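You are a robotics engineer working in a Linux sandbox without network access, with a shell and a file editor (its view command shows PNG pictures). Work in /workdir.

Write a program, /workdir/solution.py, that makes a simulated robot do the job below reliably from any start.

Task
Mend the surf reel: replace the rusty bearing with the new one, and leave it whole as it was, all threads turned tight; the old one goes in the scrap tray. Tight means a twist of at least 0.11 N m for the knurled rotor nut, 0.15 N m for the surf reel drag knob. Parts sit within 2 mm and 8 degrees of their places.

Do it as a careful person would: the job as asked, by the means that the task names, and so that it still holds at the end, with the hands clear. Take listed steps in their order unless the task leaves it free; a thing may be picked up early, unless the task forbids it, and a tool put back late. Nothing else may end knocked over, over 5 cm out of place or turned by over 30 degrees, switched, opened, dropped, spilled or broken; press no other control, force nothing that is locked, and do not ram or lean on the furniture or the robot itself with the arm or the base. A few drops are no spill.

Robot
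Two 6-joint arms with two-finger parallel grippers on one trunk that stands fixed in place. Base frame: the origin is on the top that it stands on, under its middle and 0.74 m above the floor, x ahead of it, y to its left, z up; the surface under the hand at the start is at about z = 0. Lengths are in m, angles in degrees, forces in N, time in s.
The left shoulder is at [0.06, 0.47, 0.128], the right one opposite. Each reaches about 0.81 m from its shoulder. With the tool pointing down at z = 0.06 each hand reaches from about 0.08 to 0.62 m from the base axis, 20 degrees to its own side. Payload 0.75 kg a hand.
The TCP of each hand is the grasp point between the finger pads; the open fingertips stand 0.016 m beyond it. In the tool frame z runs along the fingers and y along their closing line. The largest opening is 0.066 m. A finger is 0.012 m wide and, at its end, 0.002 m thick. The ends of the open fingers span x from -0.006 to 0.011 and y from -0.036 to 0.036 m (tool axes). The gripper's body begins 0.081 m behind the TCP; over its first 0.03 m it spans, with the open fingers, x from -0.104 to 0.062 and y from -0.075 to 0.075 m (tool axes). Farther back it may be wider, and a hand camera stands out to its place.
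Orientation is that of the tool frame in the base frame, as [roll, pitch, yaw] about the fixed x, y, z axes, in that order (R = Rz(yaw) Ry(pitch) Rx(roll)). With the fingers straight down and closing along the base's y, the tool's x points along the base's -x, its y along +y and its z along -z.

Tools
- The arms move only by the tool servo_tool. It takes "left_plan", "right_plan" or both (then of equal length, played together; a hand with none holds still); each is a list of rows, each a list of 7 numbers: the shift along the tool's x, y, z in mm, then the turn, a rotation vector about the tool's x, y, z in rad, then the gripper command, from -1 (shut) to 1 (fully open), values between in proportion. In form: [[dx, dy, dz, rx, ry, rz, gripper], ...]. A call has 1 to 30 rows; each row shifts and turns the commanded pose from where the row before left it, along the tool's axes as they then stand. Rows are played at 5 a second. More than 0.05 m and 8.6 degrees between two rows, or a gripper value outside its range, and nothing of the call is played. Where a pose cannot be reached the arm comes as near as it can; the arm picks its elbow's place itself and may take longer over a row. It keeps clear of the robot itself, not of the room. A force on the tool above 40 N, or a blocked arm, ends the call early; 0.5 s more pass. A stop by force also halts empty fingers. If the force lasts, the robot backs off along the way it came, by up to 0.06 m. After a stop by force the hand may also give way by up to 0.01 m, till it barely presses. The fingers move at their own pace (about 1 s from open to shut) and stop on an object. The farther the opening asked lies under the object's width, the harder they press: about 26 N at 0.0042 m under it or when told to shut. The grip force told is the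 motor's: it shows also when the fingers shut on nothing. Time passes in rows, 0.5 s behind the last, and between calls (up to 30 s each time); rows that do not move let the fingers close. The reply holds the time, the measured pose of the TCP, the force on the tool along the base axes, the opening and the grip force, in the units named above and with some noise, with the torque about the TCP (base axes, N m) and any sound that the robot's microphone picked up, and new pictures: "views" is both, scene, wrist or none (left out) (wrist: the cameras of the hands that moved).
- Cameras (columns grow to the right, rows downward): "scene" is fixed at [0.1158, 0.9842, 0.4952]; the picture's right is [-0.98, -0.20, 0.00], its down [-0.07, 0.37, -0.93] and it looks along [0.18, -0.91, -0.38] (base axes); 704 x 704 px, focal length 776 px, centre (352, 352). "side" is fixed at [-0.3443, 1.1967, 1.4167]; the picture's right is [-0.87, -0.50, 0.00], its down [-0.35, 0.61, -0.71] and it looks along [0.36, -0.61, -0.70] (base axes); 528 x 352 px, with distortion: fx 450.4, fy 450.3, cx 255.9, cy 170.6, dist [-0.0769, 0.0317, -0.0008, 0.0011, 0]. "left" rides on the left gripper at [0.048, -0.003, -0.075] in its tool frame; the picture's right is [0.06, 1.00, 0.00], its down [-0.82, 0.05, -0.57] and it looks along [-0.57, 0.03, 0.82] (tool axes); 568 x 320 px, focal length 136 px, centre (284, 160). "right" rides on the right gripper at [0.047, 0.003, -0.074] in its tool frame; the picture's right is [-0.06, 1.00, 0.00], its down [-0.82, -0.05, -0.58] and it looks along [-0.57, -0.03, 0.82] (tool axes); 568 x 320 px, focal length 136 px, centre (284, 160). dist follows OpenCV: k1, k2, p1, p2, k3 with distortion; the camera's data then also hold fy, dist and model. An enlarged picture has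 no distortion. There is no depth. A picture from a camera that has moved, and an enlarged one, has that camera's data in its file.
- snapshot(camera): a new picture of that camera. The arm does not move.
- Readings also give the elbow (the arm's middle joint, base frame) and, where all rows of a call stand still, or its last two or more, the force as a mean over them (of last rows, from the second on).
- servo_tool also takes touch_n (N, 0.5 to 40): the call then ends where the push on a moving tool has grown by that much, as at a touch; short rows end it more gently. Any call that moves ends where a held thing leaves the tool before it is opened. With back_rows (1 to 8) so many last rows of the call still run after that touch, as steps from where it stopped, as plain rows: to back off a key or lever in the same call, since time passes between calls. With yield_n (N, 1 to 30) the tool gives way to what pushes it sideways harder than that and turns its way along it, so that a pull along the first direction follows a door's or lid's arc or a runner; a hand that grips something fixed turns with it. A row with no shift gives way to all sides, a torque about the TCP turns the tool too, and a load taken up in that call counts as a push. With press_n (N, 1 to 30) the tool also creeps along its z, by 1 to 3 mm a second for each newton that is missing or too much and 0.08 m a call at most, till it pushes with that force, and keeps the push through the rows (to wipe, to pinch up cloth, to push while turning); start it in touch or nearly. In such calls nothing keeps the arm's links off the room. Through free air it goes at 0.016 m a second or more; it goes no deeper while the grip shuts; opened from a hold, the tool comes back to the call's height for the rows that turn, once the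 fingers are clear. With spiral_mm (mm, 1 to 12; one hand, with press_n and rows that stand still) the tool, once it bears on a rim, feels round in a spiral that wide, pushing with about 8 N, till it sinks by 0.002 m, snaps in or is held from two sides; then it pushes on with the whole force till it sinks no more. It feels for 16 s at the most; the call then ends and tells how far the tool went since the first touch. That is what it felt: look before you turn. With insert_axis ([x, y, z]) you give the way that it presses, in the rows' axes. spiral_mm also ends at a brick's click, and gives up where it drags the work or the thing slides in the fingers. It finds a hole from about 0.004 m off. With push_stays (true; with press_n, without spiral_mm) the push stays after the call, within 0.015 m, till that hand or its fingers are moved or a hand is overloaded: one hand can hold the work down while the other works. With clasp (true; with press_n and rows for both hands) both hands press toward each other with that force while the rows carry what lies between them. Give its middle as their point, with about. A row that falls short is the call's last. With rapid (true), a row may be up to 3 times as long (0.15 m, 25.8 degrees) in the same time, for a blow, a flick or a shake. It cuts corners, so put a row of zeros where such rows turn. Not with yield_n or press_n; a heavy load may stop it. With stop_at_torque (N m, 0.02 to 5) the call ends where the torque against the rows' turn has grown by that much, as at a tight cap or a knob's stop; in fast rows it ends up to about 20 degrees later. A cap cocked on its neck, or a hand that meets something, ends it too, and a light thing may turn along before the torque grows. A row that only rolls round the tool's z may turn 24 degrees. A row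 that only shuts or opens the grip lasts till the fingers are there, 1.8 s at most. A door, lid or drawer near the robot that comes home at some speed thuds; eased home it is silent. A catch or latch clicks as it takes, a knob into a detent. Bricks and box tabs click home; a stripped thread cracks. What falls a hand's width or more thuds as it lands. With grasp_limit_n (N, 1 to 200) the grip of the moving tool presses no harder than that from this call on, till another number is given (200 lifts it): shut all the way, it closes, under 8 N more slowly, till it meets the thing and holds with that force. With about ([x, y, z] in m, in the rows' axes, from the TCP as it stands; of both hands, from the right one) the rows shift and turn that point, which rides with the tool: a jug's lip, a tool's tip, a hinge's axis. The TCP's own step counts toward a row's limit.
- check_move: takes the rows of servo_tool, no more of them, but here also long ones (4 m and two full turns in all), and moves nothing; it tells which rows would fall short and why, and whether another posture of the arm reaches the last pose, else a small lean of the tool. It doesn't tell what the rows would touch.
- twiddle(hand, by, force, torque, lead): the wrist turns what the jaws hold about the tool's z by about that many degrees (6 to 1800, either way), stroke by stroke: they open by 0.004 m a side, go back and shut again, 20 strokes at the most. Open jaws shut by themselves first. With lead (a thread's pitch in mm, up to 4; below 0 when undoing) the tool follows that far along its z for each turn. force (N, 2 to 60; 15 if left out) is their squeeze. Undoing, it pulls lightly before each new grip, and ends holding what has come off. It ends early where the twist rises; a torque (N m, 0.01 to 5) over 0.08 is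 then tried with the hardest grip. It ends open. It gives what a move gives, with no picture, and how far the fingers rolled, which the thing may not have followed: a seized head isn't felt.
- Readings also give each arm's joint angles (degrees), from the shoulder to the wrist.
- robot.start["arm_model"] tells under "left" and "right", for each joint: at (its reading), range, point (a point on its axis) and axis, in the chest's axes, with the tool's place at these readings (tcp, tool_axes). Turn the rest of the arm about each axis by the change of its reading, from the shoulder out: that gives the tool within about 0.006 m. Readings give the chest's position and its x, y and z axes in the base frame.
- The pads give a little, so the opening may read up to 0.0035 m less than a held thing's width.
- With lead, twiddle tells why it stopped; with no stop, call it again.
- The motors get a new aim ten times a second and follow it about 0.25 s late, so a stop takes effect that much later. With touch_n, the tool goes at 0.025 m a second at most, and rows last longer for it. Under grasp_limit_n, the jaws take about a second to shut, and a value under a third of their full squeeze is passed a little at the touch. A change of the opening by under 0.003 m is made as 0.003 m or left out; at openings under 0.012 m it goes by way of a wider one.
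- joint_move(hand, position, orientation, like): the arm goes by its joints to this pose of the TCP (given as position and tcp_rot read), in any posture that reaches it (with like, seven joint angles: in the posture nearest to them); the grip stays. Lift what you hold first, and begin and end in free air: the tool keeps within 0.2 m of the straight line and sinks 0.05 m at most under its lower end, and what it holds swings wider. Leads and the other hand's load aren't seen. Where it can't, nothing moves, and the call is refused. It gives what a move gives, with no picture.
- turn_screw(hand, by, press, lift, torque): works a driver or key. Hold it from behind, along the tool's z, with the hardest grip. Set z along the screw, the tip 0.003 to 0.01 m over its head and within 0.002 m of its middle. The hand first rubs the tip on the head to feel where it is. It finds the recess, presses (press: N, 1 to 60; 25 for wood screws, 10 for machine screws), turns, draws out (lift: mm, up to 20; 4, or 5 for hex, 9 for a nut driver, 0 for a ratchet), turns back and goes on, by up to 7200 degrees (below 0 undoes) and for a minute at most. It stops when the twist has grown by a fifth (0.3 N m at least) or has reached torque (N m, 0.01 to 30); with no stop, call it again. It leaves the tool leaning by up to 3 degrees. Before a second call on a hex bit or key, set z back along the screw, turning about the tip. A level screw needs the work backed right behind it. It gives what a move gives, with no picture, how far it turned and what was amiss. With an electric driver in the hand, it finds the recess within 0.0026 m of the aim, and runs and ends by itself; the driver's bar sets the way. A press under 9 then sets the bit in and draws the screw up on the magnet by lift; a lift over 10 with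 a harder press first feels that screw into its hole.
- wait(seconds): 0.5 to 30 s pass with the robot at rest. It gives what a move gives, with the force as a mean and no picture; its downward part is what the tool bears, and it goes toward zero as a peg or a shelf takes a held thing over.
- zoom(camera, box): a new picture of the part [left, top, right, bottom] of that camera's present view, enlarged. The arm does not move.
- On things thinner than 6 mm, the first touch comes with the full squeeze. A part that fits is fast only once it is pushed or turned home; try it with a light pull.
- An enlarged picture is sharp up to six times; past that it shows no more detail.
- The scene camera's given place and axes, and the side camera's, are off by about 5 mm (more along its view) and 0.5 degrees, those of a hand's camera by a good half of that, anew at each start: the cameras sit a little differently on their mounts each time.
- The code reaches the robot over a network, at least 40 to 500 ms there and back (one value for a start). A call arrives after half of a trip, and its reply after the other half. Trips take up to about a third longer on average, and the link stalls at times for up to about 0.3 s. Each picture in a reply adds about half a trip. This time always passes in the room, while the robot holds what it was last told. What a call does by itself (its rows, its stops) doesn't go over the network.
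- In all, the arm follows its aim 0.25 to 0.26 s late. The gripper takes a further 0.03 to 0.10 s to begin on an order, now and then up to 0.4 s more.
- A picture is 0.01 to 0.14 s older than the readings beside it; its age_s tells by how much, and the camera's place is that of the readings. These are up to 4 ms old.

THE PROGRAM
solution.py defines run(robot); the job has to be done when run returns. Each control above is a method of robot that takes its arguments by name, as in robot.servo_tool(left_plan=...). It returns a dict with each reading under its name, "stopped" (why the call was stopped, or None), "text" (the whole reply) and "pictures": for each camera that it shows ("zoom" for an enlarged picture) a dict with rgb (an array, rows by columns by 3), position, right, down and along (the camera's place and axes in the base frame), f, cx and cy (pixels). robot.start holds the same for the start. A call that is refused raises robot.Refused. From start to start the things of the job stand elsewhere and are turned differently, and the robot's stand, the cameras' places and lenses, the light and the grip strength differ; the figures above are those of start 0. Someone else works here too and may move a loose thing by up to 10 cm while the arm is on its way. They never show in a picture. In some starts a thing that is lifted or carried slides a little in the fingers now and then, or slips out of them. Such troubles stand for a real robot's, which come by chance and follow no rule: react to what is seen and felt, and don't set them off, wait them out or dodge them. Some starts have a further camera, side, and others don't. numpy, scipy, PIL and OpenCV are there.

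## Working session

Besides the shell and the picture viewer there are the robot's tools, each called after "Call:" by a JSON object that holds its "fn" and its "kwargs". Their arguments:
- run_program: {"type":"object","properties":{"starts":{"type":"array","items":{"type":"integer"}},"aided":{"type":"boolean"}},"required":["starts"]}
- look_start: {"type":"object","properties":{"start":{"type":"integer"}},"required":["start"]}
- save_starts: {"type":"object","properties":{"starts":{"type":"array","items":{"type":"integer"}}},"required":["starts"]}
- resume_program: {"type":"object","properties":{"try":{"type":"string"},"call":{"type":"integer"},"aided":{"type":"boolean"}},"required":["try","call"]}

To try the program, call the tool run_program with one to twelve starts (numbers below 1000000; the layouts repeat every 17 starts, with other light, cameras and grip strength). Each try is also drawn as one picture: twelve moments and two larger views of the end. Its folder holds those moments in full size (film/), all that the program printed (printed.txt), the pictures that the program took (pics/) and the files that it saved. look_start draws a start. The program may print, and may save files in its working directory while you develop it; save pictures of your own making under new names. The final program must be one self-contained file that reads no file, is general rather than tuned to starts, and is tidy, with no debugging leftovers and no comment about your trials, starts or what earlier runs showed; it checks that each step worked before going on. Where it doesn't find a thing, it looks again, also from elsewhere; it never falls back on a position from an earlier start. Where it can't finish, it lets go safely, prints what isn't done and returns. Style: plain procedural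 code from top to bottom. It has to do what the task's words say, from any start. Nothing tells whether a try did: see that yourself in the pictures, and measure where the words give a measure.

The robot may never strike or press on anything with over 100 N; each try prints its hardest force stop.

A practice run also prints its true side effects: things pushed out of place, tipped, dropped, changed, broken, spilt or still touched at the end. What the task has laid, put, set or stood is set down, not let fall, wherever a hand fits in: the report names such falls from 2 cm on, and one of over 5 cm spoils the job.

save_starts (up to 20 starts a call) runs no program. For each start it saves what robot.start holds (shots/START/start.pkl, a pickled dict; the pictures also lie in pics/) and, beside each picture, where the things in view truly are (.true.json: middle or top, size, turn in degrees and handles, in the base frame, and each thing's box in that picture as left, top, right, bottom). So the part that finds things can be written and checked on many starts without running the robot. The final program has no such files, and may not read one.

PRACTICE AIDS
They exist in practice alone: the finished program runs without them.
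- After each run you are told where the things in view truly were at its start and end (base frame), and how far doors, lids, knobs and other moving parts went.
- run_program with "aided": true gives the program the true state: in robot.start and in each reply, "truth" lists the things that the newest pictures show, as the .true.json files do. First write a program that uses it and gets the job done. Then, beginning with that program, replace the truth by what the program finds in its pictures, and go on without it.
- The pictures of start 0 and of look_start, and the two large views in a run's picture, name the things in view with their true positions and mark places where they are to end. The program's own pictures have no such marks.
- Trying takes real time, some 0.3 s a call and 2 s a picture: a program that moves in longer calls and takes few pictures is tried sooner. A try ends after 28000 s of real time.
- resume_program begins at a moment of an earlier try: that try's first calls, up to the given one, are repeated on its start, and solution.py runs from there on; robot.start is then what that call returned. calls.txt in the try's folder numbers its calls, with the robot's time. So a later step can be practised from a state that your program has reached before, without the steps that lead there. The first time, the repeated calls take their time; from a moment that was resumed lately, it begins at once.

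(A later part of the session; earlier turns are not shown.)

```bash
cd /workdir && cat src/c_see.py src/d_stand.py src/dev.py
```

```text
# ---------------------------------------------------------------- pictures

RED, BLUE, GREY = np.array([1.0, 0, 0]), np.array([0, 0, 1.0]), np.ones(3) / 3
GREEN = np.array([0, 1.0, 0])
WOOD = np.array([0.245, 0, -0.34])    # log(channel / green)
TINTS = {   # least and most of log(red / green) and log(blue / green)
    'wood': ((0.12, -0.60), (0.46, -0.18)), 'grey': ((-0.2, -0.23), (0.23, 0.2)), 'blue': ((-9, 0.25), (-0.2, 9)),
    'red': ((0.45, -0.25), (9, 9)), 'brass': ((-9, -9), (9, -0.62))}


def camera_pose(picture):
    axes = np.c_[picture['right'], picture['down'], picture['along']]
    return frame(picture['position'], Rotation.from_matrix(axes).as_matrix())


def white_balance(picture):
    """The gains of the colour channels that give the table top its usual colour."""
    rgb = cv2.GaussianBlur(np.asarray(picture['rgb'], np.float32), (0, 0), 1.5)
    logs = np.log(rgb[tinted(rgb, 'wood')] + 8)
    return np.exp(WOOD - np.median(logs - logs[:, 1:2], 0)).astype(np.float32) if len(logs) > 2000 else np.float32(1)


def view_of(hand, picture):
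    """A picture that the resting hand's camera took, with the camera's true pose."""
    tool = tool_pose(hand)
    return SimpleNamespace(
        rgb=cv2.GaussianBlur(np.asarray(picture['rgb'], np.float32), (0, 0), 0.8) * hand.balance, joints=hand.joints,
        tool=tool, pose=tool @ hand.mount, f=picture['f'], centre=np.array([picture['cx'], picture['cy']]) - 0.5)


def project(view, points, pose=None):
    local = carry(inverse(view.pose if pose is None else pose), points)
    return view.centre + view.f * local[..., :2] / np.maximum(local[..., 2:], 0.005)


def look(hand, points=None, margin=5):
    """A new picture, enlarged round the points if there are any."""
    if points is None:
        return keep(hand, view_of(hand, hand.robot.snapshot(camera=hand.name)['pictures'][hand.name]))
    whole = hand.first_picture
    size = np.array(whole['rgb'].shape[1::-1])
    pixels = project(SimpleNamespace(pose=tool_pose(hand) @ hand.mount, f=whole['f'],
                                     centre=np.array([whole['cx'], whole['cy']])), points)
    low, high = np.clip(pixels.min(0) - margin, 0, size), np.clip(pixels.max(0) + margin, 0, size)
    half = size / 2 * np.clip(((high - low) / size).max(), 1 / 6, 1)
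    middle = np.clip((low + high) / 2, half, size - half)
    box = [int(round(v)) for v in (*(middle - half), *(middle + half))]
    return keep(hand, view_of(hand, hand.robot.zoom(camera=hand.name, box=box)['pictures']['zoom']))


def colours(view, pixels):
    """Colours at the pixels, NaN outside the picture."""
    flat = np.clip(pixels, -9999, 9999).astype(np.float32).reshape(-1, 2)
    grid = np.resize(flat, (len(flat) // 1024 + 1, 1024, 2))
    found = cv2.remap(view.rgb, grid, None, cv2.INTER_LINEAR, borderValue=(np.nan,) * 3)
    return found.reshape(-1, 3)[:len(flat)].reshape(*pixels.shape[:-1], 3)


def tinted(rgb, tint):
    logs = np.log(rgb + 8)
    shade = logs[..., ::2] - logs[..., 1:2]
    return ((shade > TINTS[tint][0]) & (shade < TINTS[tint][1])).all(-1)


def woodiness(rgb):
    return (rgb[..., 0] - rgb[..., 2]) / (rgb[..., 0] + rgb[..., 2] + 12)


def plan_view(view, middle, half, step):
    """The picture redrawn on the level plane through middle: rows along x, columns along y."""
    ticks = np.arange(-round(half / step), round(half / step) + 1) * step
    points = np.stack(np.meshgrid(ticks, ticks, [0.0], indexing='ij'), -1)[:, :, 0] + middle
    return colours(view, project(view, points)), points


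def edge(points, along, rising, channel):
    """Rows of an outline: a point, the edge's direction, the side where the channel is brighter, the channel."""
    return np.hstack(np.broadcast_arrays(np.asarray(points, float), along, rising, channel))


def ring_edge(middle, radius, count, sign, channel):
    """A level circle; sign 1 where it is brighter outside."""
    outward = circle(count)
    return edge(middle + radius * outward, np.cross(UP, outward), sign * outward, channel)


def edge_pixels(view, outline, camera):
    points = outline[:, :3]
    pixels = project(view, points, camera)
    along = project(view, points + 1e-5 * outline[:, 3:6], camera) - pixels
    normals = along[:, ::-1] * [-1, 1] / (np.linalg.norm(along, axis=1)[:, None] + 1e-12)
    rising = project(view, points + 1e-5 * outline[:, 6:9], camera) - pixels
    return pixels, normals * np.sign((rising * normals).sum(1))[:, None]


def nearest_edges(view, outline, pixels, normals, reach):
    """For each outline point, the distance along its normal to the best edge, and whether there is one."""
    steps = np.arange(-reach - 1, reach + 1.01, 0.5)
    profile = colours(view, pixels[:, None] + steps[:, None] * normals[:, None])
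    profile = (profile * outline[:, None, 9:]).sum(2)
    slope, steps = np.nan_to_num(profile[:, 2:] - profile[:, :-2], nan=-999), steps[1:-1]
    best = np.clip((slope * np.exp(-0.5 * (steps / reach) ** 2)).argmax(1), 1, len(steps) - 2)
    before, peak, after = (slope[np.arange(len(best)), best + k] for k in (-1, 0, 1))
    found = (peak > 3) & (peak >= before) & (peak >= after) & (before > -999) & (after > -999)
    return steps[best] + 0.25 * np.clip((before - after) / (before - 2 * peak + after - 1e-9), -2, 2), found


def fit_outline(view, outline, camera_at, spread, reaches, start=None, slack=1.0):
    """Fit the parameters of camera_at(parameters), the camera's pose in the outline's frame, to the edges.

    spread is how far each parameter is expected to lie from zero. Gives the parameters, which outline
    points lie on an edge, and the covariance of the parameters.
    """
    spread = np.array(spread, float)
    values = np.zeros(len(spread)) if start is None else start / spread
    for reach in reaches:
        pixels, normals = edge_pixels(view, outline, camera_at(values * spread))
        distance, found = nearest_edges(view, outline, pixels, normals, reach)
        slopes = np.transpose([((project(view, outline[:, :3], camera_at((values + step) * spread)) - pixels)
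                                * normals).sum(1) / 1e-3 for step in np.eye(len(spread)) * 1e-3])
        change = np.zeros(len(spread))
        for scale in np.geomspace(reach, max(reach / 8, 0.5), 8):
            weights = found / (1 + ((distance - slopes @ change) / scale) ** 2) ** 2 / max(scale, 1) ** 2
            normal = slopes.T @ (weights[:, None] * slopes) + np.eye(len(spread))
            change = np.linalg.solve(normal, slopes.T @ (weights * distance) - values)
        values = values + change
    return values * spread, found & (np.abs(distance - slopes @ change) < slack), np.linalg.inv(normal) * np.outer(spread, spread)


def contrast(view, outline, pixels, normals, reach):
    """How well edges stand at the pixels, for any number of leading axes."""
    sides = [(colours(view, pixels + k * reach * normals) * outline[:, 9:]).sum(-1) for k in (1, -1)]
    return np.tanh(np.nan_to_num(sides[0] - sides[1]) / 25).mean(-1)


def finger_outline(width):
    edges = []
    for side in (-1, 1):
        near = np.array([8.34 * MM, side * (width / 2 - 0.13 * MM), TIP])
        for start, way, lengths, rising in (
                (near + [0, side * 2.13 * MM, 0], [0.21, side * 0.417, -1], np.linspace(1, 14, 14), [1, 0, 0]),
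                (near, [-1, 0, 0], np.linspace(1.2, 8.6, 10), [0, -side, 0]),
                (near - [9.82 * MM, 0, 0], [-0.357, side * 0.1, -1], np.linspace(1.5, 30, 14), [0, -side, 0])):
            edges.append(edge(start + np.outer(lengths * MM, way), way, rising, GREY))
    return np.vstack(edges)


def fit_mount(hand):
    """The share of the open fingers' outline that is seen, and how the camera sits on the gripper by it."""
    outline = finger_outline(hand.width)
    view = look(hand, carry(tool_pose(hand), outline[:, :3]), 16)
    pixels, normals = edge_pixels(view, outline, hand.told_mount)
    shifts = np.array(list(itertools.product(range(-10, 11), range(-10, 11), range(-10, 11, 2)))) * MM
    scores = contrast(view, outline, project(view, outline[:, :3] - shifts[:, None], hand.told_mount), normals, 4)
    step, good, _ = fit_outline(view, outline, lambda s: nudged(hand.told_mount, s), [4 * MM] * 3 + [0.004] * 3,
                                (6, 4, 3, 3), np.r_[shifts[scores.argmax()], 0, 0, 0])
    log('mount', hand.name, (step[:3] / MM).round(1), np.degrees(step[3:]).round(2), good.mean().round(2))  # DEV
    draw(view, outline, nudged(hand.told_mount, step), good, 'mount')  # DEV
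    return good.mean(), nudged(hand.told_mount, step)


# ---------------------------------------------------------------- the stand

PLATE = np.array([[-43.7, -45.1], [146.7, -45.1], [146.7, 45.1], [-43.7, 45.1]]) * MM    # the shaft stands at the origin
PLATE_TOP = 7.1 * MM
SCREWS = np.array([[x, y, 9] for x in (-34.7, 137.7) for y in (-36.1, 36.1)]) * MM
OFFSET_SPREAD, TCP_SPREAD = np.radians([2.0, 1.0, 1.0, 3.0, 3.0, 4.0]), 5 * MM


def plate_outline(eye):
    edges = [ring_edge(screw, 4.35 * MM, 12, -1, BLUE) for screw in SCREWS]
    for start, end in zip(PLATE, np.roll(PLATE, -1, 0)):
        along = np.r_[end - start, 0] / np.linalg.norm(end - start)
        outward = np.cross(along, UP)
        start = np.r_[start, 0 if (eye[:2] - start) @ outward[:2] > 0 else PLATE_TOP]
        lengths = np.arange(3 * MM, np.linalg.norm(end - start[:2]) - 2 * MM, 4.5 * MM)
        edges.append(edge(start + np.outer(lengths, along), along, outward, RED - BLUE))
    return np.vstack(edges)


def reel_top_outline():
    return np.vstack([ring_edge(163.5 * MM * UP, 28.93 * MM, 40, -1, BLUE), ring_edge(165 * MM * UP, 23.65 * MM, 40, 1, BLUE),
                      ring_edge(167.7 * MM * UP, 16.1 * MM, 30, -1, BLUE)])


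def match_plate(view, middle, yaws):
    """Pose of the plate in the plan view of a camera whose tilt is not yet known."""
    rgb, points = plan_view(view, np.r_[middle[:2], PLATE_TOP], 0.22, 2 * MM)
    wood = np.nan_to_num(np.clip((woodiness(rgb) - 0.16) / 0.06, -1, 1)).astype(np.float32)
    ticks = np.arange(-82, 83) * 2 * MM
    grid = np.stack(np.meshgrid(ticks, ticks, indexing='ij'), -1)
    best = (-np.inf, None)
    for yaw in yaws:
        outside = (np.abs(grid @ yawed(yaw)[:2, :2] - PLATE.mean(0)) - np.ptp(PLATE, axis=0) / 2).max(-1)
        pattern = (np.clip(outside / (2 * MM), -1, 1) * (np.abs(outside) < 12 * MM)).astype(np.float32)
        scores = cv2.matchTemplate(wood, pattern, cv2.TM_CCORR) / np.abs(pattern).sum()
        row, column = np.unravel_index(scores.argmax(), scores.shape)
        if scores.max() > best[0]:
            best = scores.max(), frame(points[row + 82, column + 82] * [1, 1, 0], yawed(yaw))
    log('plate match', round(float(best[0]), 2), best[1][:2, 3], heading(best[1][:3, 0]))  # DEV
    return best[1]


def fit_stand(view, camera, tops, reaches, spread):
    """The camera's pose in the stand's frame, and whether the stand is seen well from there."""
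    plate = plate_outline(camera[:3, 3])
    outline = np.vstack([plate] + tops)
    step, good, _ = fit_outline(view, outline, lambda s: nudged(camera, s), [spread] * 3 + [4 * spread] * 3, reaches)
    draw(view, outline, nudged(camera, step), good, 'stand')  # DEV
    log('stand fit', view.n, good[:48].sum(), good[48:len(plate)].sum(), good[len(plate):].sum(), (step[:3] / MM).round(1), np.degrees(step[3:]).round(2))  # DEV
    return nudged(camera, step), good[:len(plate)].sum() >= 45 and good[len(plate):].sum() >= 40 * len(tops)


def stand_box(stand, top):
    return carry(stand, np.r_[np.c_[PLATE, np.zeros(4)], top * UP + 0.03 * circle(8)])


def first_sight(hand, rough, yaws, tops):
    """A view of the stand and the camera's pose in the stand's frame, from a rough place alone."""
    view = look(hand, stand_box(rough, 0.165), 22)
    camera = inverse(match_plate(view, rough[:3, 3], yaws)) @ view.pose
    for reaches in ((10, 8, 6, 4, 3, 3), (6, 4, 3, 3), (6, 4, 3, 3)):
        camera, seen = fit_stand(view, camera, [], reaches, 40 * MM)
    if seen and tops:
        camera, seen = fit_stand(view, camera, tops, (8, 6, 4, 3, 3), 20 * MM)
    return view, camera if seen else None


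def place_stand(hand, view, camera):
    """The stand's pose in the base frame that explains the view with the least errors of the readings."""
    read = forward(hand, view.joints)[0]
    seen = read @ hand.mount @ inverse(camera)
    values = np.r_[np.zeros(6), seen[:2, 3], np.radians(heading(seen[:3, 0]))]
    for _ in range(4):
        stand = frame([*values[6:8], 0], turned(values[8] * UP))
        wanted = stand @ camera @ inverse(hand.mount)
        pose, jacobian, _ = forward(hand, view.joints + values[:6])
        slide = np.c_[np.eye(6)[:, :2], np.r_[np.cross(UP, wanted[:3, 3] - stand[:3, 3]), UP]]
        weight = 1 / np.array([2 * MM] * 3 + [0.002] * 3)
        rows = np.r_[np.c_[jacobian, -slide] * weight[:, None], np.eye(9)[:6] / OFFSET_SPREAD[:, None],
                     np.c_[jacobian[:3], np.zeros((3, 3))] / TCP_SPREAD]
        misses = np.r_[gap(pose, wanted) * weight, -values[:6] / OFFSET_SPREAD, gap(pose, read)[:3] / TCP_SPREAD]
        values += np.linalg.lstsq(rows, misses, rcond=None)[0]
    return frame([*values[6:8], 0], turned(values[8] * UP))


def adopt(hand, view, camera):
    """Correct the hand's joint offsets so that the view's camera has this pose in the base frame."""
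    joints = solve(hand, camera @ inverse(hand.mount), view.joints + hand.offsets)
    if joints is None:
        return False
    hand.offsets, hand.located = joints - view.joints, True
    view.pose, view.tool = camera, camera @ inverse(hand.mount)
    return True


def locate(hand, stand):
    """Correct the hand's pose by a close look at the whole reel on its stand."""
    view, tops = look(hand, stand_box(stand, 0.165)), reel_top_outline()
    camera = inverse(stand) @ view.pose
    shifts = grid_round(np.zeros(3), 9 * MM, 1 * MM, np.arange(-4, 5, 2) * MM)
    scores = contrast(view, tops, project(view, tops[:, :3] - shifts[:, None], camera), edge_pixels(view, tops, camera)[1], 3)
    camera, seen = fit_stand(view, shifted(camera, shifts[scores.argmax()]), [tops], (12, 8, 5, 3, 3), 10 * MM)
    return seen and adopt(hand, view, stand @ camera)


# DEV helpers
import pickle, os
np.set_printoptions(precision=4, suppress=True, linewidth=170)
DEV = SimpleNamespace(n=0, robot=None, clock=0, views=[])
def log(*a):
    print(*a, flush=True)
def keep(hand, view):
    DEV.n += 1; view.n = DEV.n
    if DEV.robot is not None:
        os.makedirs('views', exist_ok=True)
        d = dict(view.__dict__); d['rgb'] = np.round(view.rgb).clip(0, 255).astype(np.uint8); d.update(hand=hand.name, width=hand.width, mount=hand.mount, offsets=hand.offsets)
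        pickle.dump(d, open('views/%03d.pkl' % DEV.n, 'wb'))
    return view
def draw(view, outline, camera, good, tag):
    im = np.ascontiguousarray(view.rgb[:, :, ::-1]).clip(0, 255).astype(np.uint8)
    for u, g in zip(project(view, outline[:, :3], camera), good):
        if np.abs(u).max() < 5000: cv2.circle(im, tuple(int(k) for k in u * 16), 12, (0, 255, 0) if g else (0, 0, 255), -1, cv2.LINE_AA, 4)
    os.makedirs('fits', exist_ok=True); cv2.imwrite('fits/%03d_%s.jpg' % (getattr(view, 'n', 0), tag), im)
def truth(reply, name):
    T = reply['truth']; T = T['things'] if isinstance(T, dict) else T
    return next((t for t in T if t['name'] == name), None)
def show(tag, hand):
    r = hand.reply; h = hand.name; T = tool_pose(hand)
    log(tag, 't', r['clock'], 'p', (T[:3, 3] / MM).round(1), 'tilt', np.degrees(T[:2, 2]).round(1), 'yaw', round(heading(T[:3, 1]) - 90, 1), 'F', r[h + '_wrist_force'], 'T', r[h + '_ft_torque'], 'w', r[h + '_grip_width'], r[h + '_finger_force'], r['stopped'] or '', extra(r))
def extra(r):
    return [l for l in r['text'].split('\n') if not l.startswith(('left_', 'right_', 'clock', 'chest', 'left joints', 'right joints'))]
def save_state(name, **k):
    def strip(v):
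        return SimpleNamespace(**{a: b for a, b in v.__dict__.items() if a not in ('robot', 'reply')}) if hasattr(v, 'robot') else v
    pickle.dump({a: strip(b) for a, b in k.items()}, open(name + '.pkl', 'wb'))
def load_state(robot, path):
    d = pickle.load(open('/workdir/runs/' + path + '.pkl', 'rb'))
    for v in d.values():
        if hasattr(v, 'told_mount'):
            v.robot = robot; note(v, robot.start)
    return d
def scene_zoom(robot, point, half=0.06, camera='scene'):
    c = DEV.scene; d = np.array(point) - c['position']; z = d @ c['along']
    u, v, k = c['cx'] + c['f'] * (d @ c['right']) / z, c['cy'] + c['f'] * (d @ c['down']) / z, c['f'] * half / z
    return robot.zoom(camera='scene', box=[int(max(0, u - k)), int(max(0, v - k)), int(min(704, u + k)), int(min(704, v + k))])


def tr(robot,stand,names,z=.17,half=.04):
    zz=scene_zoom(robot,carry(stand,[0,0,z]),half)
    for n in names:
        t=truth(zz,n); log('   ',n,t and (t['centre'],t['size'],t['yaw'],t['tilt'],t['foot_top_z']))
    return zz
def resume(robot,path,start):
    DEV.robot=robot; DEV.scene=pickle.load(open('/workdir/shots/%d/start.pkl'%start,'rb'))['pictures']['scene']
    d=load_state(robot,path)
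    for v in d.values():
        if hasattr(v,'told_mount') and not hasattr(v,'first_picture'): v.first_picture=pickle.load(open('/workdir/shots/%d/start.pkl'%start,'rb'))['pictures'][v.name]
    return d
def go(h,g,stride=.035,**k):
    move(h,g,stride); settle(h,g,**k)
def alltruth(zz):
    for t in zz['truth']:
        if t.get('centre') and t['centre'][1]<.5: log('     T',t['name'],t.get('centre'),t.get('size'),t.get('yaw'),t.get('tilt'),t.get('foot_top_z'))
def roll0(h,deg,rise=0,step=24,**o):
    n=int(np.ceil(abs(deg)/step))
    return play(h,[[0,0,-rise/MM/n,0,0,np.radians(deg/n),h.grip]]*n,**o)
def putdown0(h,spot,z,width,yaw=0):
    go(h,frame(spot+[0,0,.23],downward(yaw)),across=2*MM,height=4*MM)
    go(h,frame(spot+[0,0,z+.012],downward(yaw)),across=1*MM)
    for dz in (.006,.003,.001,-.001,-.003,-.005):
        move(h,frame(spot+[0,0,z+dz],downward(yaw)),.004,rest=2); show('down',h)
        if h.reply[h.name+'_wrist_force'][2]>5: break
    set_width(h,width); move(h,frame(spot+[0,0,z+.03],downward(yaw)),.01); look(h,spot+.03*circle(8))
    go(h,frame(spot+[0,0,.23],downward(yaw)),across=2*MM,height=4*MM)
def dev_start(robot):
    import time
    DEV.robot = robot; DEV.scene = robot.start['pictures']['scene']; DEV.t0 = time.time()
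def dev_step(job, name):
    import time
    h = job.active
    log('=== %s   t=%.0f real=%.0f view=%d' % (name, max(job.left.reply['clock'], job.right.reply['clock']), time.time() - DEV.t0, DEV.n))
    if 'truth' in h.robot.start and job.stand is not None:
        for t in h.robot.snapshot(camera=h.name).get('truth', []):
            if t.get('centre') and t['centre'][1] < .5 and t['name'] != 'leaflet': log('     T', t['name'], t['centre'], t.get('yaw'), t.get('tilt'))
import builtins
_out = open('log.txt', 'w')
def log(*a):
    builtins.print(*a, file=_out, flush=True)
def print(*a):
    log(*a); builtins.print(*a, flush=True)
def draw_toppled(view, canvas, tag):
    im = cv2.resize(np.nan_to_num(view.rgb[:, :, ::-1]).clip(0, 255).astype(np.uint8), None, fx=2, fy=2)
    big = cv2.resize(canvas, None, fx=2, fy=2, interpolation=0)
    im[(big != np.roll(big, 1, 0)) | (big != np.roll(big, 1, 1))] = (255, 0, 255)
    DEV.last = im; DEV.k = getattr(DEV, 'k', 0) + 1
    if DEV.robot is not None:
        os.makedirs('fits', exist_ok=True); cv2.imwrite('fits/%03d_%s%d.jpg' % (DEV.n, tag, DEV.k), im)
```

```bash
cd /workdir && cat src/e_parts.py src/e_topple.py
```

```text
# ---------------------------------------------------------------- the parts

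SHAFT_TOP = 166.3 * MM
BAIL_HEIGHT = 58 * MM    # over the rotor's foot


def drum(radius, low, high, tint):
    return np.vstack([radius * circle(16) + height * UP for height in (low, high)]) * MM, tint


def rod(start, end, radius, tint):
    return np.vstack([np.add(point, radius * np.r_[np.eye(3), -np.eye(3)]) for point in (start, end)]) * MM, tint


def rotor_shape():
    """The arms stand along y, the bail arches toward -x."""
    arch = circle(16)[4:13] * [53, 47, 0] + [0, 0, 58]
    arms = [rod([0, side * y0, z0], [0, side * y1, z1], 5, 'blue')
            for side in (-1, 1) for y0, z0, y1, z1 in ((22, 6, 38, 18), (38, 18, 39, 54))]
    return ([drum(23, 0, 41, 'blue'), drum(22, 41.4, 41.4, 'grey')] + arms
            + [rod(start, end, 1.8, 'brass') for start, end in zip(arch, arch[1:])])


def new_part(name, tint, face, rings, shape, rests=(90,), swings=(48, 42, 36, 25, 12, 0, -15, -30), plain=0.0, tight=0.0, thread=0, **sizes):
    """Sizes are in mm, heights from the part's foot.

    face: radius and height of a circle that has the tint. rings: round edges as radius, height, height of the
    foot of the wall under them, 1 or -1 as the channel is brighter outside or inside, and the channel.
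    seat: the foot's height on the reel; gate: the same where the bore meets what it fits on; thread: the degrees
    that it takes to screw it on. hold: the fingertips' height on the part; ahead: its axis before the TCP;
    width: what the opening reads when it is held.
    """
    sizes = {key: value * MM for key, value in {'pitch': 0, **sizes}.items()}
    return SimpleNamespace(
        name=name, shape=shape, rests=rests, swings=swings, plain=plain, lie=None, tint=tint, face=np.array(face) * MM, tight=tight, thread=thread, wound=thread, state='reel', place=None,
        yaw=None, facing=None, leaning=False, first_height=None, misfit=False, stray=True, handled=False,
        rings=[(*(np.array(ring[:3]) * MM), *ring[3:]) for ring in rings], **sizes)


def reel_parts():
    brass, ruby = 0.5 * RED - BLUE, 0.35 * RED + BLUE - 1.35 * GREEN
    bearing = dict(seat=81, gate=137.4, height=9, radius=12, width=22.6, opening=34, hold=1.5, ahead=1.2, waist=4.5, girth=22.6)
    return SimpleNamespace(
        knob=new_part('drag knob', 'grey', (12, 7.7), [(16.03, 7.7, 7.7, -1, GREY)],
                      [drum(19, 0.5, 6.5, 'grey'), drum(4, 6.5, 18, 'grey')], (109, 147, 180), tight=0.15, pitch=1, thread=1500,
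                      seat=160, gate=166.3, height=18, radius=20, hold=12.5, width=6, opening=47, ahead=0.7, waist=3.9, girth=37.5),
        spool=new_part('spool', 'grey', (14, 41.8), [(19.9, 41.8, 41.8, 1, GREY), (28.93, 46, 46, -1, BLUE)],
                       [drum(29.5, 0, 3, 'grey'), drum(29.5, 3, 20, 'blue'), drum(29.5, 20, 26, 'grey'), drum(26.5, 26, 43, 'brass'),
                        drum(29, 43, 47, 'grey')], (92, 180), plain=0.55,
                       seat=117.5, gate=142.8, height=48, radius=30, hold=37.5, width=56, opening=66, ahead=2, waist=22, girth=57.5),
        washer=new_part('shim washer', 'red', (6.6, 3.9), [(9.5, 3.9, 0, -1, ruby), (3.57, 3.9, 0, 1, ruby)], [drum(9.5, 0, 3.9, 'red')],
                        seat=137, gate=166.3, height=4, radius=10, hold=0, width=17.7, opening=30, ahead=3.2, waist=2, girth=17.7),
        nut=new_part('rotor nut', 'brass', (8.8, 10), [(12.68, 9.2, 0.8, -1, brass)], [drum(12.7, 0, 10, 'brass')],
                     tight=0.11, pitch=1.25, thread=2170,
                     seat=124, gate=137.4, height=10, radius=13, hold=3.5, width=23.7, opening=33, ahead=0.7, waist=5, girth=23.7),
        rotor=new_part('rotor', 'grey', (15, 41.4), [(22.7, 41.4, 41.4, -1, RED)], rotor_shape(), (93,), (4,),
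                       seat=82, gate=127.2, height=64, radius=56, hold=27, width=46.8, opening=53, ahead=2.5, waist=27, girth=46),
        old=new_part('rusty bearing', 'grey', (8.9, 8.7), [(10.4, 8.7, 8.7, 1, RED - BLUE), (7.4, 8.7, 8.7, -1, RED - BLUE)],
                     [drum(12, 0, 9, 'grey')], **bearing),
        new=new_part('new bearing', 'blue', (9, 8.7), [(10.47, 8.7, 8.7, 1, RED - BLUE), (7.47, 8.7, 8.7, -1, RED - BLUE)],
                     [drum(12, 0, 9, 'grey')], **bearing))


def ring_heights(ring, outward, eye):
    """A ring's edge shows at the foot of its wall where the wall faces the eye."""
    radius, top, foot, sign, _ = ring
    return np.where(sign * (eye @ outward.T - radius) < 0, foot, top)


def likeness(view, part, places):
    """How much the picture looks like the part standing at each of the places, from 0 to 1."""
    outward = circle(16)
    face = places[:, None] + part.face[0] * outward + part.face[1] * UP
    scores = tinted(colours(view, project(view, face)), part.tint).mean(1)
    likely = scores > 0.3
    steps = []
    for ring in part.rings:
        radius, _, _, sign, channel = ring
        rim = places[likely, None] + ring_heights(ring, outward, view.pose[:3, 3] - places[likely])[..., None] * UP
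        outer, inner = (colours(view, project(view, rim + (radius + side * 1.3 * MM) * outward)) @ channel for side in (1, -1))
        steps.append(np.tanh(np.nan_to_num(sign * (outer - inner)) / 25).mean(1))
    scores[likely] *= np.mean(steps, 0) if likely.any() else 0
    return scores * likely


def fit_part(view, part, place, depth, pivot=None):
    """The part's foot, its tilt about the pivot axis and the share of its rings that is seen there."""
    outline = []
    for ring in part.rings:
        count = min(48, int(5 * ring[0] / MM))
        outline.append(ring_edge(np.zeros(3), ring[0], count, *ring[3:]))
        outline[-1][:, 2] = ring_heights(ring, circle(count), view.pose[:3, 3] - place)
    outline = np.vstack(outline)
    top = part.face[1] * UP
    pivot = np.zeros(3) if pivot is None else pivot

    def pose(step):
        return frame(place + top + step[:3], turned(step[3] * pivot)) @ frame(-top)

    scale = view.f * MM / carry(inverse(view.pose), place + top)[2]    # pixels in a mm
    fits = [fit_outline(view, outline, lambda s: inverse(pose(s)) @ view.pose, [3 * MM, 3 * MM, depth, 0.05],
                        np.maximum(scale * np.array(reaches), 3), slack=max(1, 0.25 * scale))
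            for reaches in ((1.8, 1.2, 0.7, 0.5), (3.5, 2.5, 1.8, 1.2, 0.7, 0.5))]
    step, good, _ = fits[int(fits[1][1].mean() > fits[0][1].mean() + 0.05)]
    draw(view, outline, inverse(pose(step)) @ view.pose, good, part.name.split()[-1])  # DEV
    return pose(step)[:3, 3], np.degrees(step[3]), good.mean()


def grid_round(middle, radius, step, heights=(0.0,)):
    ticks = np.arange(-round(radius / step), round(radius / step) + 1) * step
    places = np.stack(np.meshgrid(ticks, ticks, heights), -1).reshape(-1, 3)
    return middle + places[np.linalg.norm(places[:, :2], axis=1) <= radius + 1e-6]


def around(part, place, margin=0.0):
    """Points that a picture of the part has to show."""
    return place + part.face[1] * UP + (part.radius + margin) * circle(8)


def measure(view, part, places, depth=3 * MM, pivot=None, least=0.45):
    """Where among the places the part stands, and its tilt; None if it isn't there."""
    scores = likeness(view, part, places)
    if scores.max() < max(0.45 * least, part.plain):
        log('no', part.name, getattr(view, 'n', 0), scores.max().round(2))  # DEV
        return None
    place, tilt, share = fit_part(view, part, places[scores.argmax()], depth, pivot)
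    log('measure', part.name, getattr(view, 'n', 0), 'like %.2f share %.2f' % (scores.max(), share), (place / MM).round(1), round(tilt, 1))  # DEV
    return SimpleNamespace(place=place, tilt=tilt) if share >= least else None


def specks(view, part, places):
    """The few places where something of the part's size lies on bare table. Unknown pixels are NaN in the view."""
    size = min(part.radius, 0.03)
    inner, outer = (colours(view, project(view, places[:, None] + ring)) for ring in (
        np.r_[0.15 * size * circle(3), 0.5 * size * circle(8)] + 0.7 * size * UP, (part.radius + part.height + 6 * MM) * circle(12)))
    inner, outer = ((np.isfinite(rgb[..., 0]) & ~tinted(rgb, 'wood')).mean(1) for rgb in (inner, outer))
    scores, found = inner * (1 - outer) ** 2, []
    while len(found) < 4 and scores.max() > 0.22:
        near = np.linalg.norm(places - places[scores.argmax()], axis=1)
        found.append(places[(near < 1.5 * size) & (scores > 0.85 * scores.max())].mean(0))
        scores[near < 0.02 + size] = 0
    return found


def wing_heading(view, place):
    """The direction of the knob's wing, the darkest line across it."""
    angles = np.arange(0, 180, 1.0)
    lines = np.array([[along, across, 17] for along in np.linspace(-14, 14, 15) for across in (-1, 0, 1)]) * MM
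    points = place + np.array([lines @ yawed(angle).T for angle in angles])
    shade = np.nanmean(np.log(colours(view, project(view, points)) @ GREY + 8), 1)
    return heading(np.maximum(shade.min() + 0.35 * np.ptp(shade) - shade, 0) @ circle(180)) / 2


def bail_heading(view, place):
    """The direction from the rotor's axis to the middle of its gold bail, or None."""
    outward = circle(180)
    points = place + BAIL_HEIGHT * UP + np.arange(38, 60, 0.5)[None, :, None] * MM * outward[:, None]
    yellow = np.nan_to_num(np.log(colours(view, project(view, points)) + 8) @ (GREEN - BLUE))
    gold = (yellow.max(1) > 0.52) & (yellow.max(1) - np.median(yellow, 1) > 0.15)
    under = np.array([np.roll(gold, 38 - middle)[:77].sum() for middle in range(180)])
    log('bail', under.max(), gold.sum(), round(heading((under == under.max()) @ outward), 1))  # DEV
    return heading((under == under.max()) @ outward) if under.max() > 45 else None


def reel_in(view, middle):
    """The foot of the reel's shaft, from the bright lip of its spool, or None."""
    places = grid_round(np.r_[middle[:2], 164 * MM], 0.15, 2.5 * MM)
    lip, inside, outside = (colours(view, project(view, places[:, None] + radius * MM * circle(16))) @ BLUE
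                            for radius in (26.3, 19, 34))
    scores = np.tanh(np.nan_to_num(lip - np.maximum(inside, outside)) / 40).mean(1)
    log('reel', view.n, np.sort(scores)[[-1, -30]].round(2), places[scores.argmax()])  # DEV
    return places[scores.argmax()] * [1, 1, 0] if scores.max() > 0.55 else None


def tray_in(view, middle):
    """The pose of the scrap tray, x along its length, or None."""
    rgb, points = plan_view(view, np.r_[middle[:2], 0.02], 0.32, 2 * MM)
    red = cv2.morphologyEx(tinted(rgb, 'red').astype(np.uint8), cv2.MORPH_CLOSE, np.ones((3, 3)))
    for contour in cv2.findContours(red, cv2.RETR_EXTERNAL, cv2.CHAIN_APPROX_SIMPLE)[0]:
        corners = points[0, 0, :2] + cv2.boxPoints(cv2.minAreaRect(contour))[:, ::-1] * 2 * MM
        short, long = sorted(np.diff(corners[:3], axis=0), key=np.linalg.norm)
        if 0.075 < np.linalg.norm(short) < 0.105 and 0.1 < np.linalg.norm(long) < 0.135:
            log('tray', view.n, corners.mean(0), np.linalg.norm([short, long], axis=1), round(heading(long)))  # DEV
            return frame([*corners.mean(0), 0], yawed(heading(long)))
    return None


# ---------------------------------------------------------------- toppled parts

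PATCH = 128    # pixels


def toppled_pose(part, waist, tilt, way):
    """The part with its waist at that point and its top tilted toward the heading way."""
    return frame(waist, yawed(way) @ turned([0, np.radians(tilt), 0])) @ frame(-part.waist * UP)


def waist_height(part, tilt):
    return -min(carry(toppled_pose(part, np.zeros(3), tilt, 0), points)[:, 2].min() for points, _ in part.shape)


def paint(canvas, view, points, value):
    corners = np.clip(project(view, points), -9999, 9999) * 16
    cv2.fillConvexPoly(canvas, cv2.convexHull(corners.astype(np.int32)), value, shift=4)


def painted(view, part, pose):
    """The part as the view would show it: each pixel has the number of its tint, 0 beside the part."""
    canvas = np.zeros(view.rgb.shape[:2], np.uint8)
    pieces = [(carry(pose, points), list(TINTS).index(tint)) for points, tint in part.shape]
    for points, number in sorted(pieces, key=lambda piece: -np.linalg.norm(piece[0].mean(0) - view.pose[:3, 3])):
        paint(canvas, view, points, number)
    return canvas


def patch_of(view, middle, half):
    scale = PATCH / 2 / (view.f * half / carry(inverse(view.pose), middle)[2])
    corner = project(view, middle) - PATCH / 2 / scale
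    pixels = corner + np.stack(np.meshgrid(np.arange(PATCH), np.arange(PATCH)), -1) / scale
    return SimpleNamespace(rgb=colours(view, pixels), pose=view.pose, f=view.f * scale, centre=(view.centre - corner) * scale)


def climb(score, values, steps, scales):
    """The best score near the values, and where it is."""
    best = score(values)
    for scale in scales:
        for _ in range(8):
            better, trial = max(((score(values + step), values + step) for step in scale * np.r_[steps, -steps]), key=lambda t: t[0])
            if better <= best:
                break
            best, values = better, trial
    return best, values


def fit_toppled(view, part, place, lie=None):
    """Where near the place the part lies toppled and how, by its colours; or None. Unknown pixels are NaN in the view."""
    size = min(part.radius, 0.04)
    view = patch_of(view, place + waist_height(part, part.rests[0]) * UP, 2.2 * size + 6 * MM)
    known, wood = np.isfinite(view.rgb[..., 0]), tinted(view.rgb, 'wood')
    worth = np.array([np.where(wood, -0.6, 0.3 * known + 0.7 * tinted(view.rgb, tint)) for tint in TINTS])
    worth[0] = 0

    def picture(values):
        return painted(view, part, toppled_pose(part, values[:3] + waist_height(part, values[3]) * UP, *values[3:]))

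    def score(values):
        likely = 1 - 0.03 * ((values[2] - place[2]) / (4 * MM)) ** 2 + 0.015 * (values[3] == 180)
        return np.take_along_axis(worth, picture(values)[None], 0).sum() * likely

    if lie:
        starts = [np.r_[near, lie.tilt, lie.way] for near in grid_round(place, 12 * MM, 6 * MM)]
    else:
        starts = [np.r_[place, tilt, way] for tilt in part.rests for way in range(0, 360, 45 if tilt < 180 else 360)]
    steps = np.diag([size / 4, size / 4, 0, 0, 15])[[0, 1, 4]]
    sight = (view.pose[:3, 3] - place) / np.linalg.norm(view.pose[:3, 3] - place)
    rough = sorted((climb(score, start, steps, (1, 0.5)) for start in starts), key=lambda fit: -fit[0])[:6]
    _, values = max((climb(score, values, np.r_[steps, [[*4 * MM * sight, 0, 0]]], (0.5, 0.25, 0.12)) for _, values in rough),
                    key=lambda fit: fit[0])
    inside = (picture(values) > 0).astype(np.uint8)
    rim = cv2.dilate(inside, np.ones((13, 13))) > cv2.dilate(inside, np.ones((5, 5)))
    shown = np.take_along_axis(worth, picture(values)[None], 0)[0][inside > 0]
    log('toppled', part.name, 'tint %.2f wood %.2f clear %.2f' % ((shown > 0.9).mean(), (shown < 0).mean(), wood[rim].sum() / max(known[rim].sum(), 0.4 * rim.sum())), (values[:3] / MM).round(1), values[3:].round())  # DEV
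    draw_toppled(view, picture(values), 'lie')  # DEV
    if (shown > 0.9).mean() < 0.3 or (shown < 0).mean() > 0.35 or wood[rim].sum() < 0.6 * max(known[rim].sum(), 0.4 * rim.sum()):
        return None
    return values[:3], SimpleNamespace(tilt=int(values[3]), way=values[4] * (values[3] < 180))
```

```bash
cd /workdir && cat src/f_plan.py
```

```text
# ---------------------------------------------------------------- room to move

LOW, TRAVEL, HIGH = 0.095, 0.245, 0.34    # TCP heights: at work on the table, and for going across
TALL = 0.27                               # the height taken for big unknown things
CELL = 0.01
MAP = np.stack(np.meshgrid(np.arange(-0.1, 0.8, CELL), np.arange(-0.8, 0.8, CELL), [0.0], indexing='ij'), -1)[:, :, 0]
TRAY_HALF, TRAY_FLOOR = (55 * MM, 42.5 * MM), 4 * MM
PAD_MIDDLE = 3.4 * MM
LEANS = (-15, 15, -30, 30, -42)
STAND_BARS = np.array([    # from x, y to x, y, radius, top and underside: body, shaft, stem, post, axle, crank and its grip
    [0, 0, 0, 0, 25, 90, 0], [0, 0, 0, 0, 6, 168, 0], [15, 0, 108, 0, 12, 112, 0], [122, 0, 122, 0, 20, 140, 0],
    [0, 30, 0, -42, 9, 73, 54], [0, -42, -46, -55, 7, 93, 56], [-47, -58, -49, -90, 14, 106, 74]]) * MM
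BACK_OFF = frame([0, 0, -0.06])    # the tool comes to the table and leaves it along its own axis


def block(pose, half=(0, 0), radius=0.0, top=0.0, underside=0.0):
    """An obstacle: a box with rounded corners."""
    return SimpleNamespace(pose=pose, into=inverse(pose), half=half, radius=radius, top=top, underside=underside or -1)


def distance_to(obstacle, points):
    """The level distance from the obstacle's side, 0 or less over it."""
    return np.linalg.norm(np.maximum(np.abs(carry(obstacle.into, points)[..., :2]) - obstacle.half, 0), axis=-1) - obstacle.radius


def corners_of(obstacle, margin):
    ring = circle(12)
    ring = carry(obstacle.pose, np.sign(ring.round(6)) * [*obstacle.half, 0] + (obstacle.radius + margin) * ring) * [1, 1, 0]
    return np.r_[ring + max(obstacle.underside, 0) * UP, ring + obstacle.top * UP]


def plate_block(job):
    return block(job.stand @ frame([*PLATE.mean(0), 0]), np.ptp(PLATE, axis=0) / 2, 0, PLATE_TOP + 2 * MM)


def part_blocks(job, but):
    return [block(frame(part.place), (0, 0), part.radius, part.place[2] + (2 * part.radius if part.lie else part.height),
                  part.place[2] if part.state == 'reel' else 0)
            for part in vars(job.parts).values() if part is not but and part.state in ('reel', 'table')]


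def obstacles(job, but=None):
    blocks = [plate_block(job), block(frame(), radius=0.055, top=0.075), block(frame(), radius=0.025, top=1)]
    blocks += [block(frame(hand.pivots[1] * [1, 1, 0]), radius=0.105, top=0.06) for hand in (job.left, job.right)]
    for x0, y0, x1, y1, *sizes in STAND_BARS:
        bar = frame([(x0 + x1) / 2, (y0 + y1) / 2, 0], yawed(heading([x1 - x0, y1 - y0])))
        blocks.append(block(job.stand @ bar, (np.hypot(x1 - x0, y1 - y0) / 2, 0), *sizes))
    if job.tray is not None:
        length, width = TRAY_HALF
        blocks += [block(job.tray @ frame([side * length, 0, 0]), (0, width), 2 * MM, 24 * MM) for side in (-1, 1)]
        blocks += [block(job.tray @ frame([0, side * width, 0]), (length, 0), 2 * MM, 24 * MM) for side in (-1, 1)]
    return blocks + part_blocks(job, but)


def in_tray(job, points):
    return distance_to(block(job.tray, TRAY_HALF), points) <= 0 if job.tray is not None else np.zeros(points.shape[:-1], bool)


def on_map(layer, points):
    cells = np.clip(np.round((points[..., :2] - MAP[0, 0, :2]) / CELL).astype(int), 0, np.array(layer.shape) - 1)
    return layer[cells[..., 0], cells[..., 1]]


def distances(cells):
    return cv2.distanceTransform((~cells).astype(np.uint8), cv2.DIST_L2, 5) * CELL - CELL / 2


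def bare_cells(view):
    """The cells of the map where the picture shows the table, above the fingers."""
    pixels = project(view, MAP)
    return tinted(colours(view, pixels), 'wood') & (pixels[..., 1] < project(view, carry(view.tool, [8 * MM, 0, TIP]))[1] - 4)


def draw_map(job, bare):
    """Big patches that are neither table nor something known count as tall."""
    known = np.min([distance_to(obstacle, MAP) for obstacle in obstacles(job)], 0) < 0.025
    unknown = ~bare & ~known & ~in_tray(job, MAP) & (MAP[..., 0] > 0.08)
    tall = cv2.morphologyEx(unknown.astype(np.uint8), cv2.MORPH_OPEN, np.ones((5, 5))) > 0
    job.to_tall, job.to_clutter = distances(tall), distances(~bare)
    cv2.imwrite('map.png', cv2.resize(np.dstack([known, bare, tall]).astype(np.uint8)[::-1, ::-1] * 200, None, fx=5, fy=5, interpolation=0))  # DEV


def lattice(*ranges):
    ticks = [np.linspace(low, high, int((high - low) / 14) + 2) for low, high in ranges]
    return np.stack(np.meshgrid(*ticks), -1).reshape(-1, 3) * MM


BODY = np.vstack([lattice((-35, 35), (-76, 76), (-108, -78)), lattice((-106, -25), (-26, 26), (-138, -82)),
                  lattice((35, 64), (-12, 12), (-92, -64)), lattice((-35, 35), (-35, 35), (-230, -120))])


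def finger_points(width):
    corners = [([x0, side * (width / MM / 2 + y0), 16], [x1, side * (width / MM / 2 + y1), -40])
               for side in (-1, 1) for x0, x1 in ((-1.5, -22), (3.4, 3), (8.3, 28)) for y0, y1 in ((0, 0), (2, 28))]
    return np.vstack([np.linspace(tip, root, 7) * MM for tip, root in corners])


def gripper_points(width):
    """Points all over the hand, in the tool's frame: rail, housing, camera, wrist and fingers."""
    return np.r_[BODY, finger_points(width)]


def clearance(job, points, but, rising=False):
    """How far sets of points keep from everything known, where they are or on their way straight up."""
    heights = points[..., 2]
    least = np.maximum(on_map(job.to_tall, points), heights - TALL)
    on_plate = but.state == 'table' and distance_to(plate_block(job), but.place) < -but.radius / 2
    for obstacle in obstacles(job, but)[int(on_plate):]:
        beyond = heights - obstacle.top if rising else np.maximum(heights - obstacle.top, obstacle.underside - heights)
        least = np.minimum(least, np.maximum(distance_to(obstacle, points), beyond))
    return least.min(-1)


def hover(part, pose):
    """Where the tool waits before it goes down to the pose."""
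    return shifted(pose @ frame([0, 0, -15 * MM]), (part.height - part.hold + (20 if part.lie else 10) * MM) * UP)


def room_for(job, hand, part, pose):
    """The clearance of hand and forearm at the pose and above it; -1 if the arm can't take it."""
    joints = posture_for(hand, pose) if stretch(hand, pose) < REACH - 4 * MM else None
    if joints is None or (np.abs(joints - hand.limits.mean(1)) > np.ptp(hand.limits, axis=1) / 2 - np.radians(6)).any():
        return -1
    pivots = forward(hand, joints)[2]
    forearm = (np.linspace(pivots[2], pivots[4], 20)[:, None] + 0.025 * circle(6) - 0.03 * UP).reshape(-1, 3)
    points, stops = gripper_points(part.opening), (pose, hover(part, pose))
    return min(clearance(job, np.vstack([forearm] + [carry(stop, points) for stop in stops]), part),
               clearance(job, np.vstack([carry(stop @ BACK_OFF, points) for stop in stops]), part, rising=True))


def best_pose(job, hand, part, choices, least):
    """Of the choices (pose, yaw, lean, ...), the one with room enough that is nearest to the way the hand works."""
    choices = [choice for choice in choices if stretch(hand, choice[0]) < REACH]
    if not choices:
        return None
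    points = gripper_points(part.opening)
    rooms = clearance(job, np.array([carry(choice[0], points) for choice in choices]), part)
    costs = np.array([abs(lean) * MM + abs(wrapped(yaw - working_yaw(job, hand))) / 30 * MM for _, yaw, lean, *_ in choices])
    for index in np.argsort(costs - np.minimum(rooms, 20 * MM)):
        if rooms[index] >= least and room_for(job, hand, part, choices[index][0]) >= least:
            return choices[index]
    return None


def working_yaw(job, hand):
    """The tool's yaw at the reel: across the stand, looking away from the hand's own side."""
    return heading(job.stand[:3, 0]) + (90 if hand.name == 'right' else -90)


def leaning(yaw, lean):
    return downward(yaw) @ turned([0, np.radians(lean), 0])


def waist_grip(part, place, tilt, rotation):
    """The tool across the diameter of a part that has this tilt."""
    return frame(place + waist_height(part, tilt) * UP, rotation) @ frame([-PAD_MIDDLE, 0, 6 * MM - TIP])


def off_the_table(pose):
    return carry(pose, BODY)[:, 2].min() > 8 * MM


def righting(part, lean, sense):
    """How far a toppled part can be turned toward upright by leaning the hand against the sense, and the tool's pose then."""
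    for turn in range(min(part.lie.tilt, 92), -1, -3):
        pose = waist_grip(part, np.zeros(3), part.lie.tilt - turn, leaning(0, lean - sense * turn))
        if off_the_table(pose) and abs(lean - sense * turn) <= 62:
            break
    return turn, pose


def toppled_grip(part, place, lean, sense, spin):
    """The hand leans in the plane of the part's axis, facing its top or its foot by the sense, and is then spun about that axis."""
    axis = toppled_pose(part, place, part.lie.tilt, part.lie.way)[:3, 2]
    return waist_grip(part, place, part.lie.tilt, turned(np.radians(spin) * axis) @ leaning(part.lie.way + 90 * (1 - sense), lean))


def plan_righting(job, hand, part, least, enough):
    """A grip on the toppled part that lets the hand turn it as far as possible, and enough."""
    swings = [(righting(part, sense * swing, sense)[0], sense * swing, sense) for swing in part.swings for sense in (1, -1)]
    for turn, lean, sense in sorted(swings, key=lambda swing: (-swing[0], abs(swing[1]))):
        choices = []
        for spin in range(0, 360, 360 if part is job.parts.rotor else 10):
            pose = toppled_grip(part, np.zeros(3), lean, sense, spin)
            tips = carry(pose, [[PAD_MIDDLE, side * part.opening / 2, TIP] for side in (-1, 1)])
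            if pose[2, 2] < -0.55 and off_the_table(pose) and np.ptp(tips[:, 2]) <= max(2 * tips[:, 2].mean() - 2 * MM, 0.1 * MM):
                choices.append((shifted(pose, part.place), heading(pose[:3, 1]) - 90, np.degrees(np.arcsin(pose[2, 1])), spin))
        plan = turn >= min(enough, part.lie.tilt) and best_pose(job, hand, part, choices, least)
        if plan:
            return SimpleNamespace(hand=hand, pose=lambda: toppled_grip(part, part.place, lean, sense, plan[3]), leaning=True,
                                   release=righting(part, lean, sense)[1])
    return None


def grip_pose(part, place, yaw, lean=0):
    tips = place + (part.hold + 4.9 * MM * abs(np.sin(np.radians(lean)))) * UP
    return frame(tips, leaning(yaw, lean)) @ frame([-(PAD_MIDDLE if lean else part.ahead), 0, -TIP])


def fitting_yaw(part, yaw):
    return yaw if part.yaw is None else yaw + wrapped(part.yaw - yaw, 180)


def plan_grip(job, hand, part, place, leans, least=6 * MM):
    """A grip on the upright part; its pose follows the part's place and yaw."""
    yaws = range(0, 360, 15) if part.yaw is None or place is not part.place else (part.yaw, part.yaw + 180)
    plan = best_pose(job, hand, part, [(grip_pose(part, place, yaw, lean), yaw, lean) for yaw in yaws for lean in leans], least)
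    return plan and SimpleNamespace(hand=hand, pose=lambda: grip_pose(part, part.place, fitting_yaw(part, plan[1]), plan[2]),
                                    leaning=bool(plan[2]), release=None)


def plan_release(job, hand, part, place, leans=(0,), least=12 * MM):
    return best_pose(job, hand, part, [(frame(place, leaning(yaw, lean)) @ inverse(hand.hold), yaw, lean)
                                       for yaw in range(0, 360, 15) for lean in leans], least)


def bare_spots(job, part, limits):
    """Places with room for the part within the limits (hand, reach), the handiest first."""
    spots = MAP.reshape(-1, 3)
    space = np.minimum(job.to_clutter.ravel() + 5 * MM, np.min([distance_to(obstacle, spots) for obstacle in obstacles(job, part)], 0))
    for other in part_blocks(job, part):
        space = np.minimum(space, distance_to(other, spots) - 15 * MM * (other.top < 0.08))
    fit, costs = (space > part.radius + 20 * MM) & (spots[:, 0] > 0.105), np.linalg.norm(spots - job.axis, axis=1)
    posts = np.min([distance_to(obstacle, spots) for obstacle in obstacles(job, part) if obstacle.top > 0.07], 0)
    elbow_room = 0.19 if part.lie else 0.13 if part.yaw is not None else 0
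    costs += 4 * np.maximum(elbow_room - np.minimum(posts, job.to_tall.ravel()), 0)
    for hand, limit in limits:
        reach = np.linalg.norm((spots - hand.pivots[1])[:, :2], axis=1)
        fit &= (reach > 0.22) & (reach < limit)
        costs += 2 * np.maximum(reach - 0.45, 0) + np.maximum(0.14 - spots[:, 0], 0)
    kept_clear = [other.place for other in vars(job.parts).values() if other.state == 'table' and other.stray and other is not part]
    if limits[0][0] is limits[1][0] and job.handover is not None:
        kept_clear.append(job.handover)
    for place in kept_clear:
        costs += 5 * np.maximum(0.13 + part.radius - np.linalg.norm(spots - place, axis=1), 0)
    return spots[fit][np.argsort(costs[fit])][:500]


def handover_spot(job):
    """A place where either hand can take a bearing upright once the reel is stripped, or None."""
    hands, part = (job.left, job.right), job.parts.new
    job = SimpleNamespace(**{**vars(job), 'parts': SimpleNamespace(new=part)})
    return next((spot for spot in bare_spots(job, part, [(hand, 0.585) for hand in hands])
                 if all(plan_grip(job, hand, part, spot, (0,), 14 * MM) for hand in hands)), None)


def free_spot(job, hand, part, taker):
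    """A place where the hand can set the part down and the taker can take it, and the hand's pose there; or None."""
    ways = [(0.585, (0,))] + ([(0.68, LEANS[:4])] if part is job.parts.old else [])
    for limit, leans in ways:
        for spot in bare_spots(job, part, [(hand, 0.72 if part.leaning else 0.585), (taker, 0.5 if part.lie else limit)]):
            plan = plan_release(job, hand, part, spot)
            if plan and (part.lie or plan_grip(job, taker, part, spot, leans, 12 * MM)):
                return spot, plan[0]
    return None


def withdraw(hand, height):
    """Take the tool up to the height, a low one first along its own axis."""
    start = tool_pose(hand)
    if start[2, 3] < LOW:
        start = start @ BACK_OFF
        move(hand, start, 0.015, 0)
    if start[2, 3] < height - 0.01:
        move(hand, shifted(start, (height - start[2, 3]) * UP), 0.025, 0)


def travel(job, hand, goal):
    """Go up, across and down to the goal."""
    start = tool_pose(hand)
    way = gap(start, within_reach(hand, goal))
    if np.linalg.norm(way[:2]) > 8 * MM or np.linalg.norm(way[3:]) > np.radians(10):
        height = HIGH if on_map(job.to_tall, np.linspace(start[:3, 3], goal[:3, 3], 30)).min() < 0.13 else TRAVEL
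        entry = goal @ BACK_OFF if goal[2, 3] < LOW else goal
        withdraw(hand, height)
        if entry[2, 3] < height - 0.01:
            move(hand, shifted(entry, (height - entry[2, 3]) * UP))
        if goal[2, 3] < LOW:
            move(hand, entry, 0.025)
    move(hand, goal, 0.02)
```

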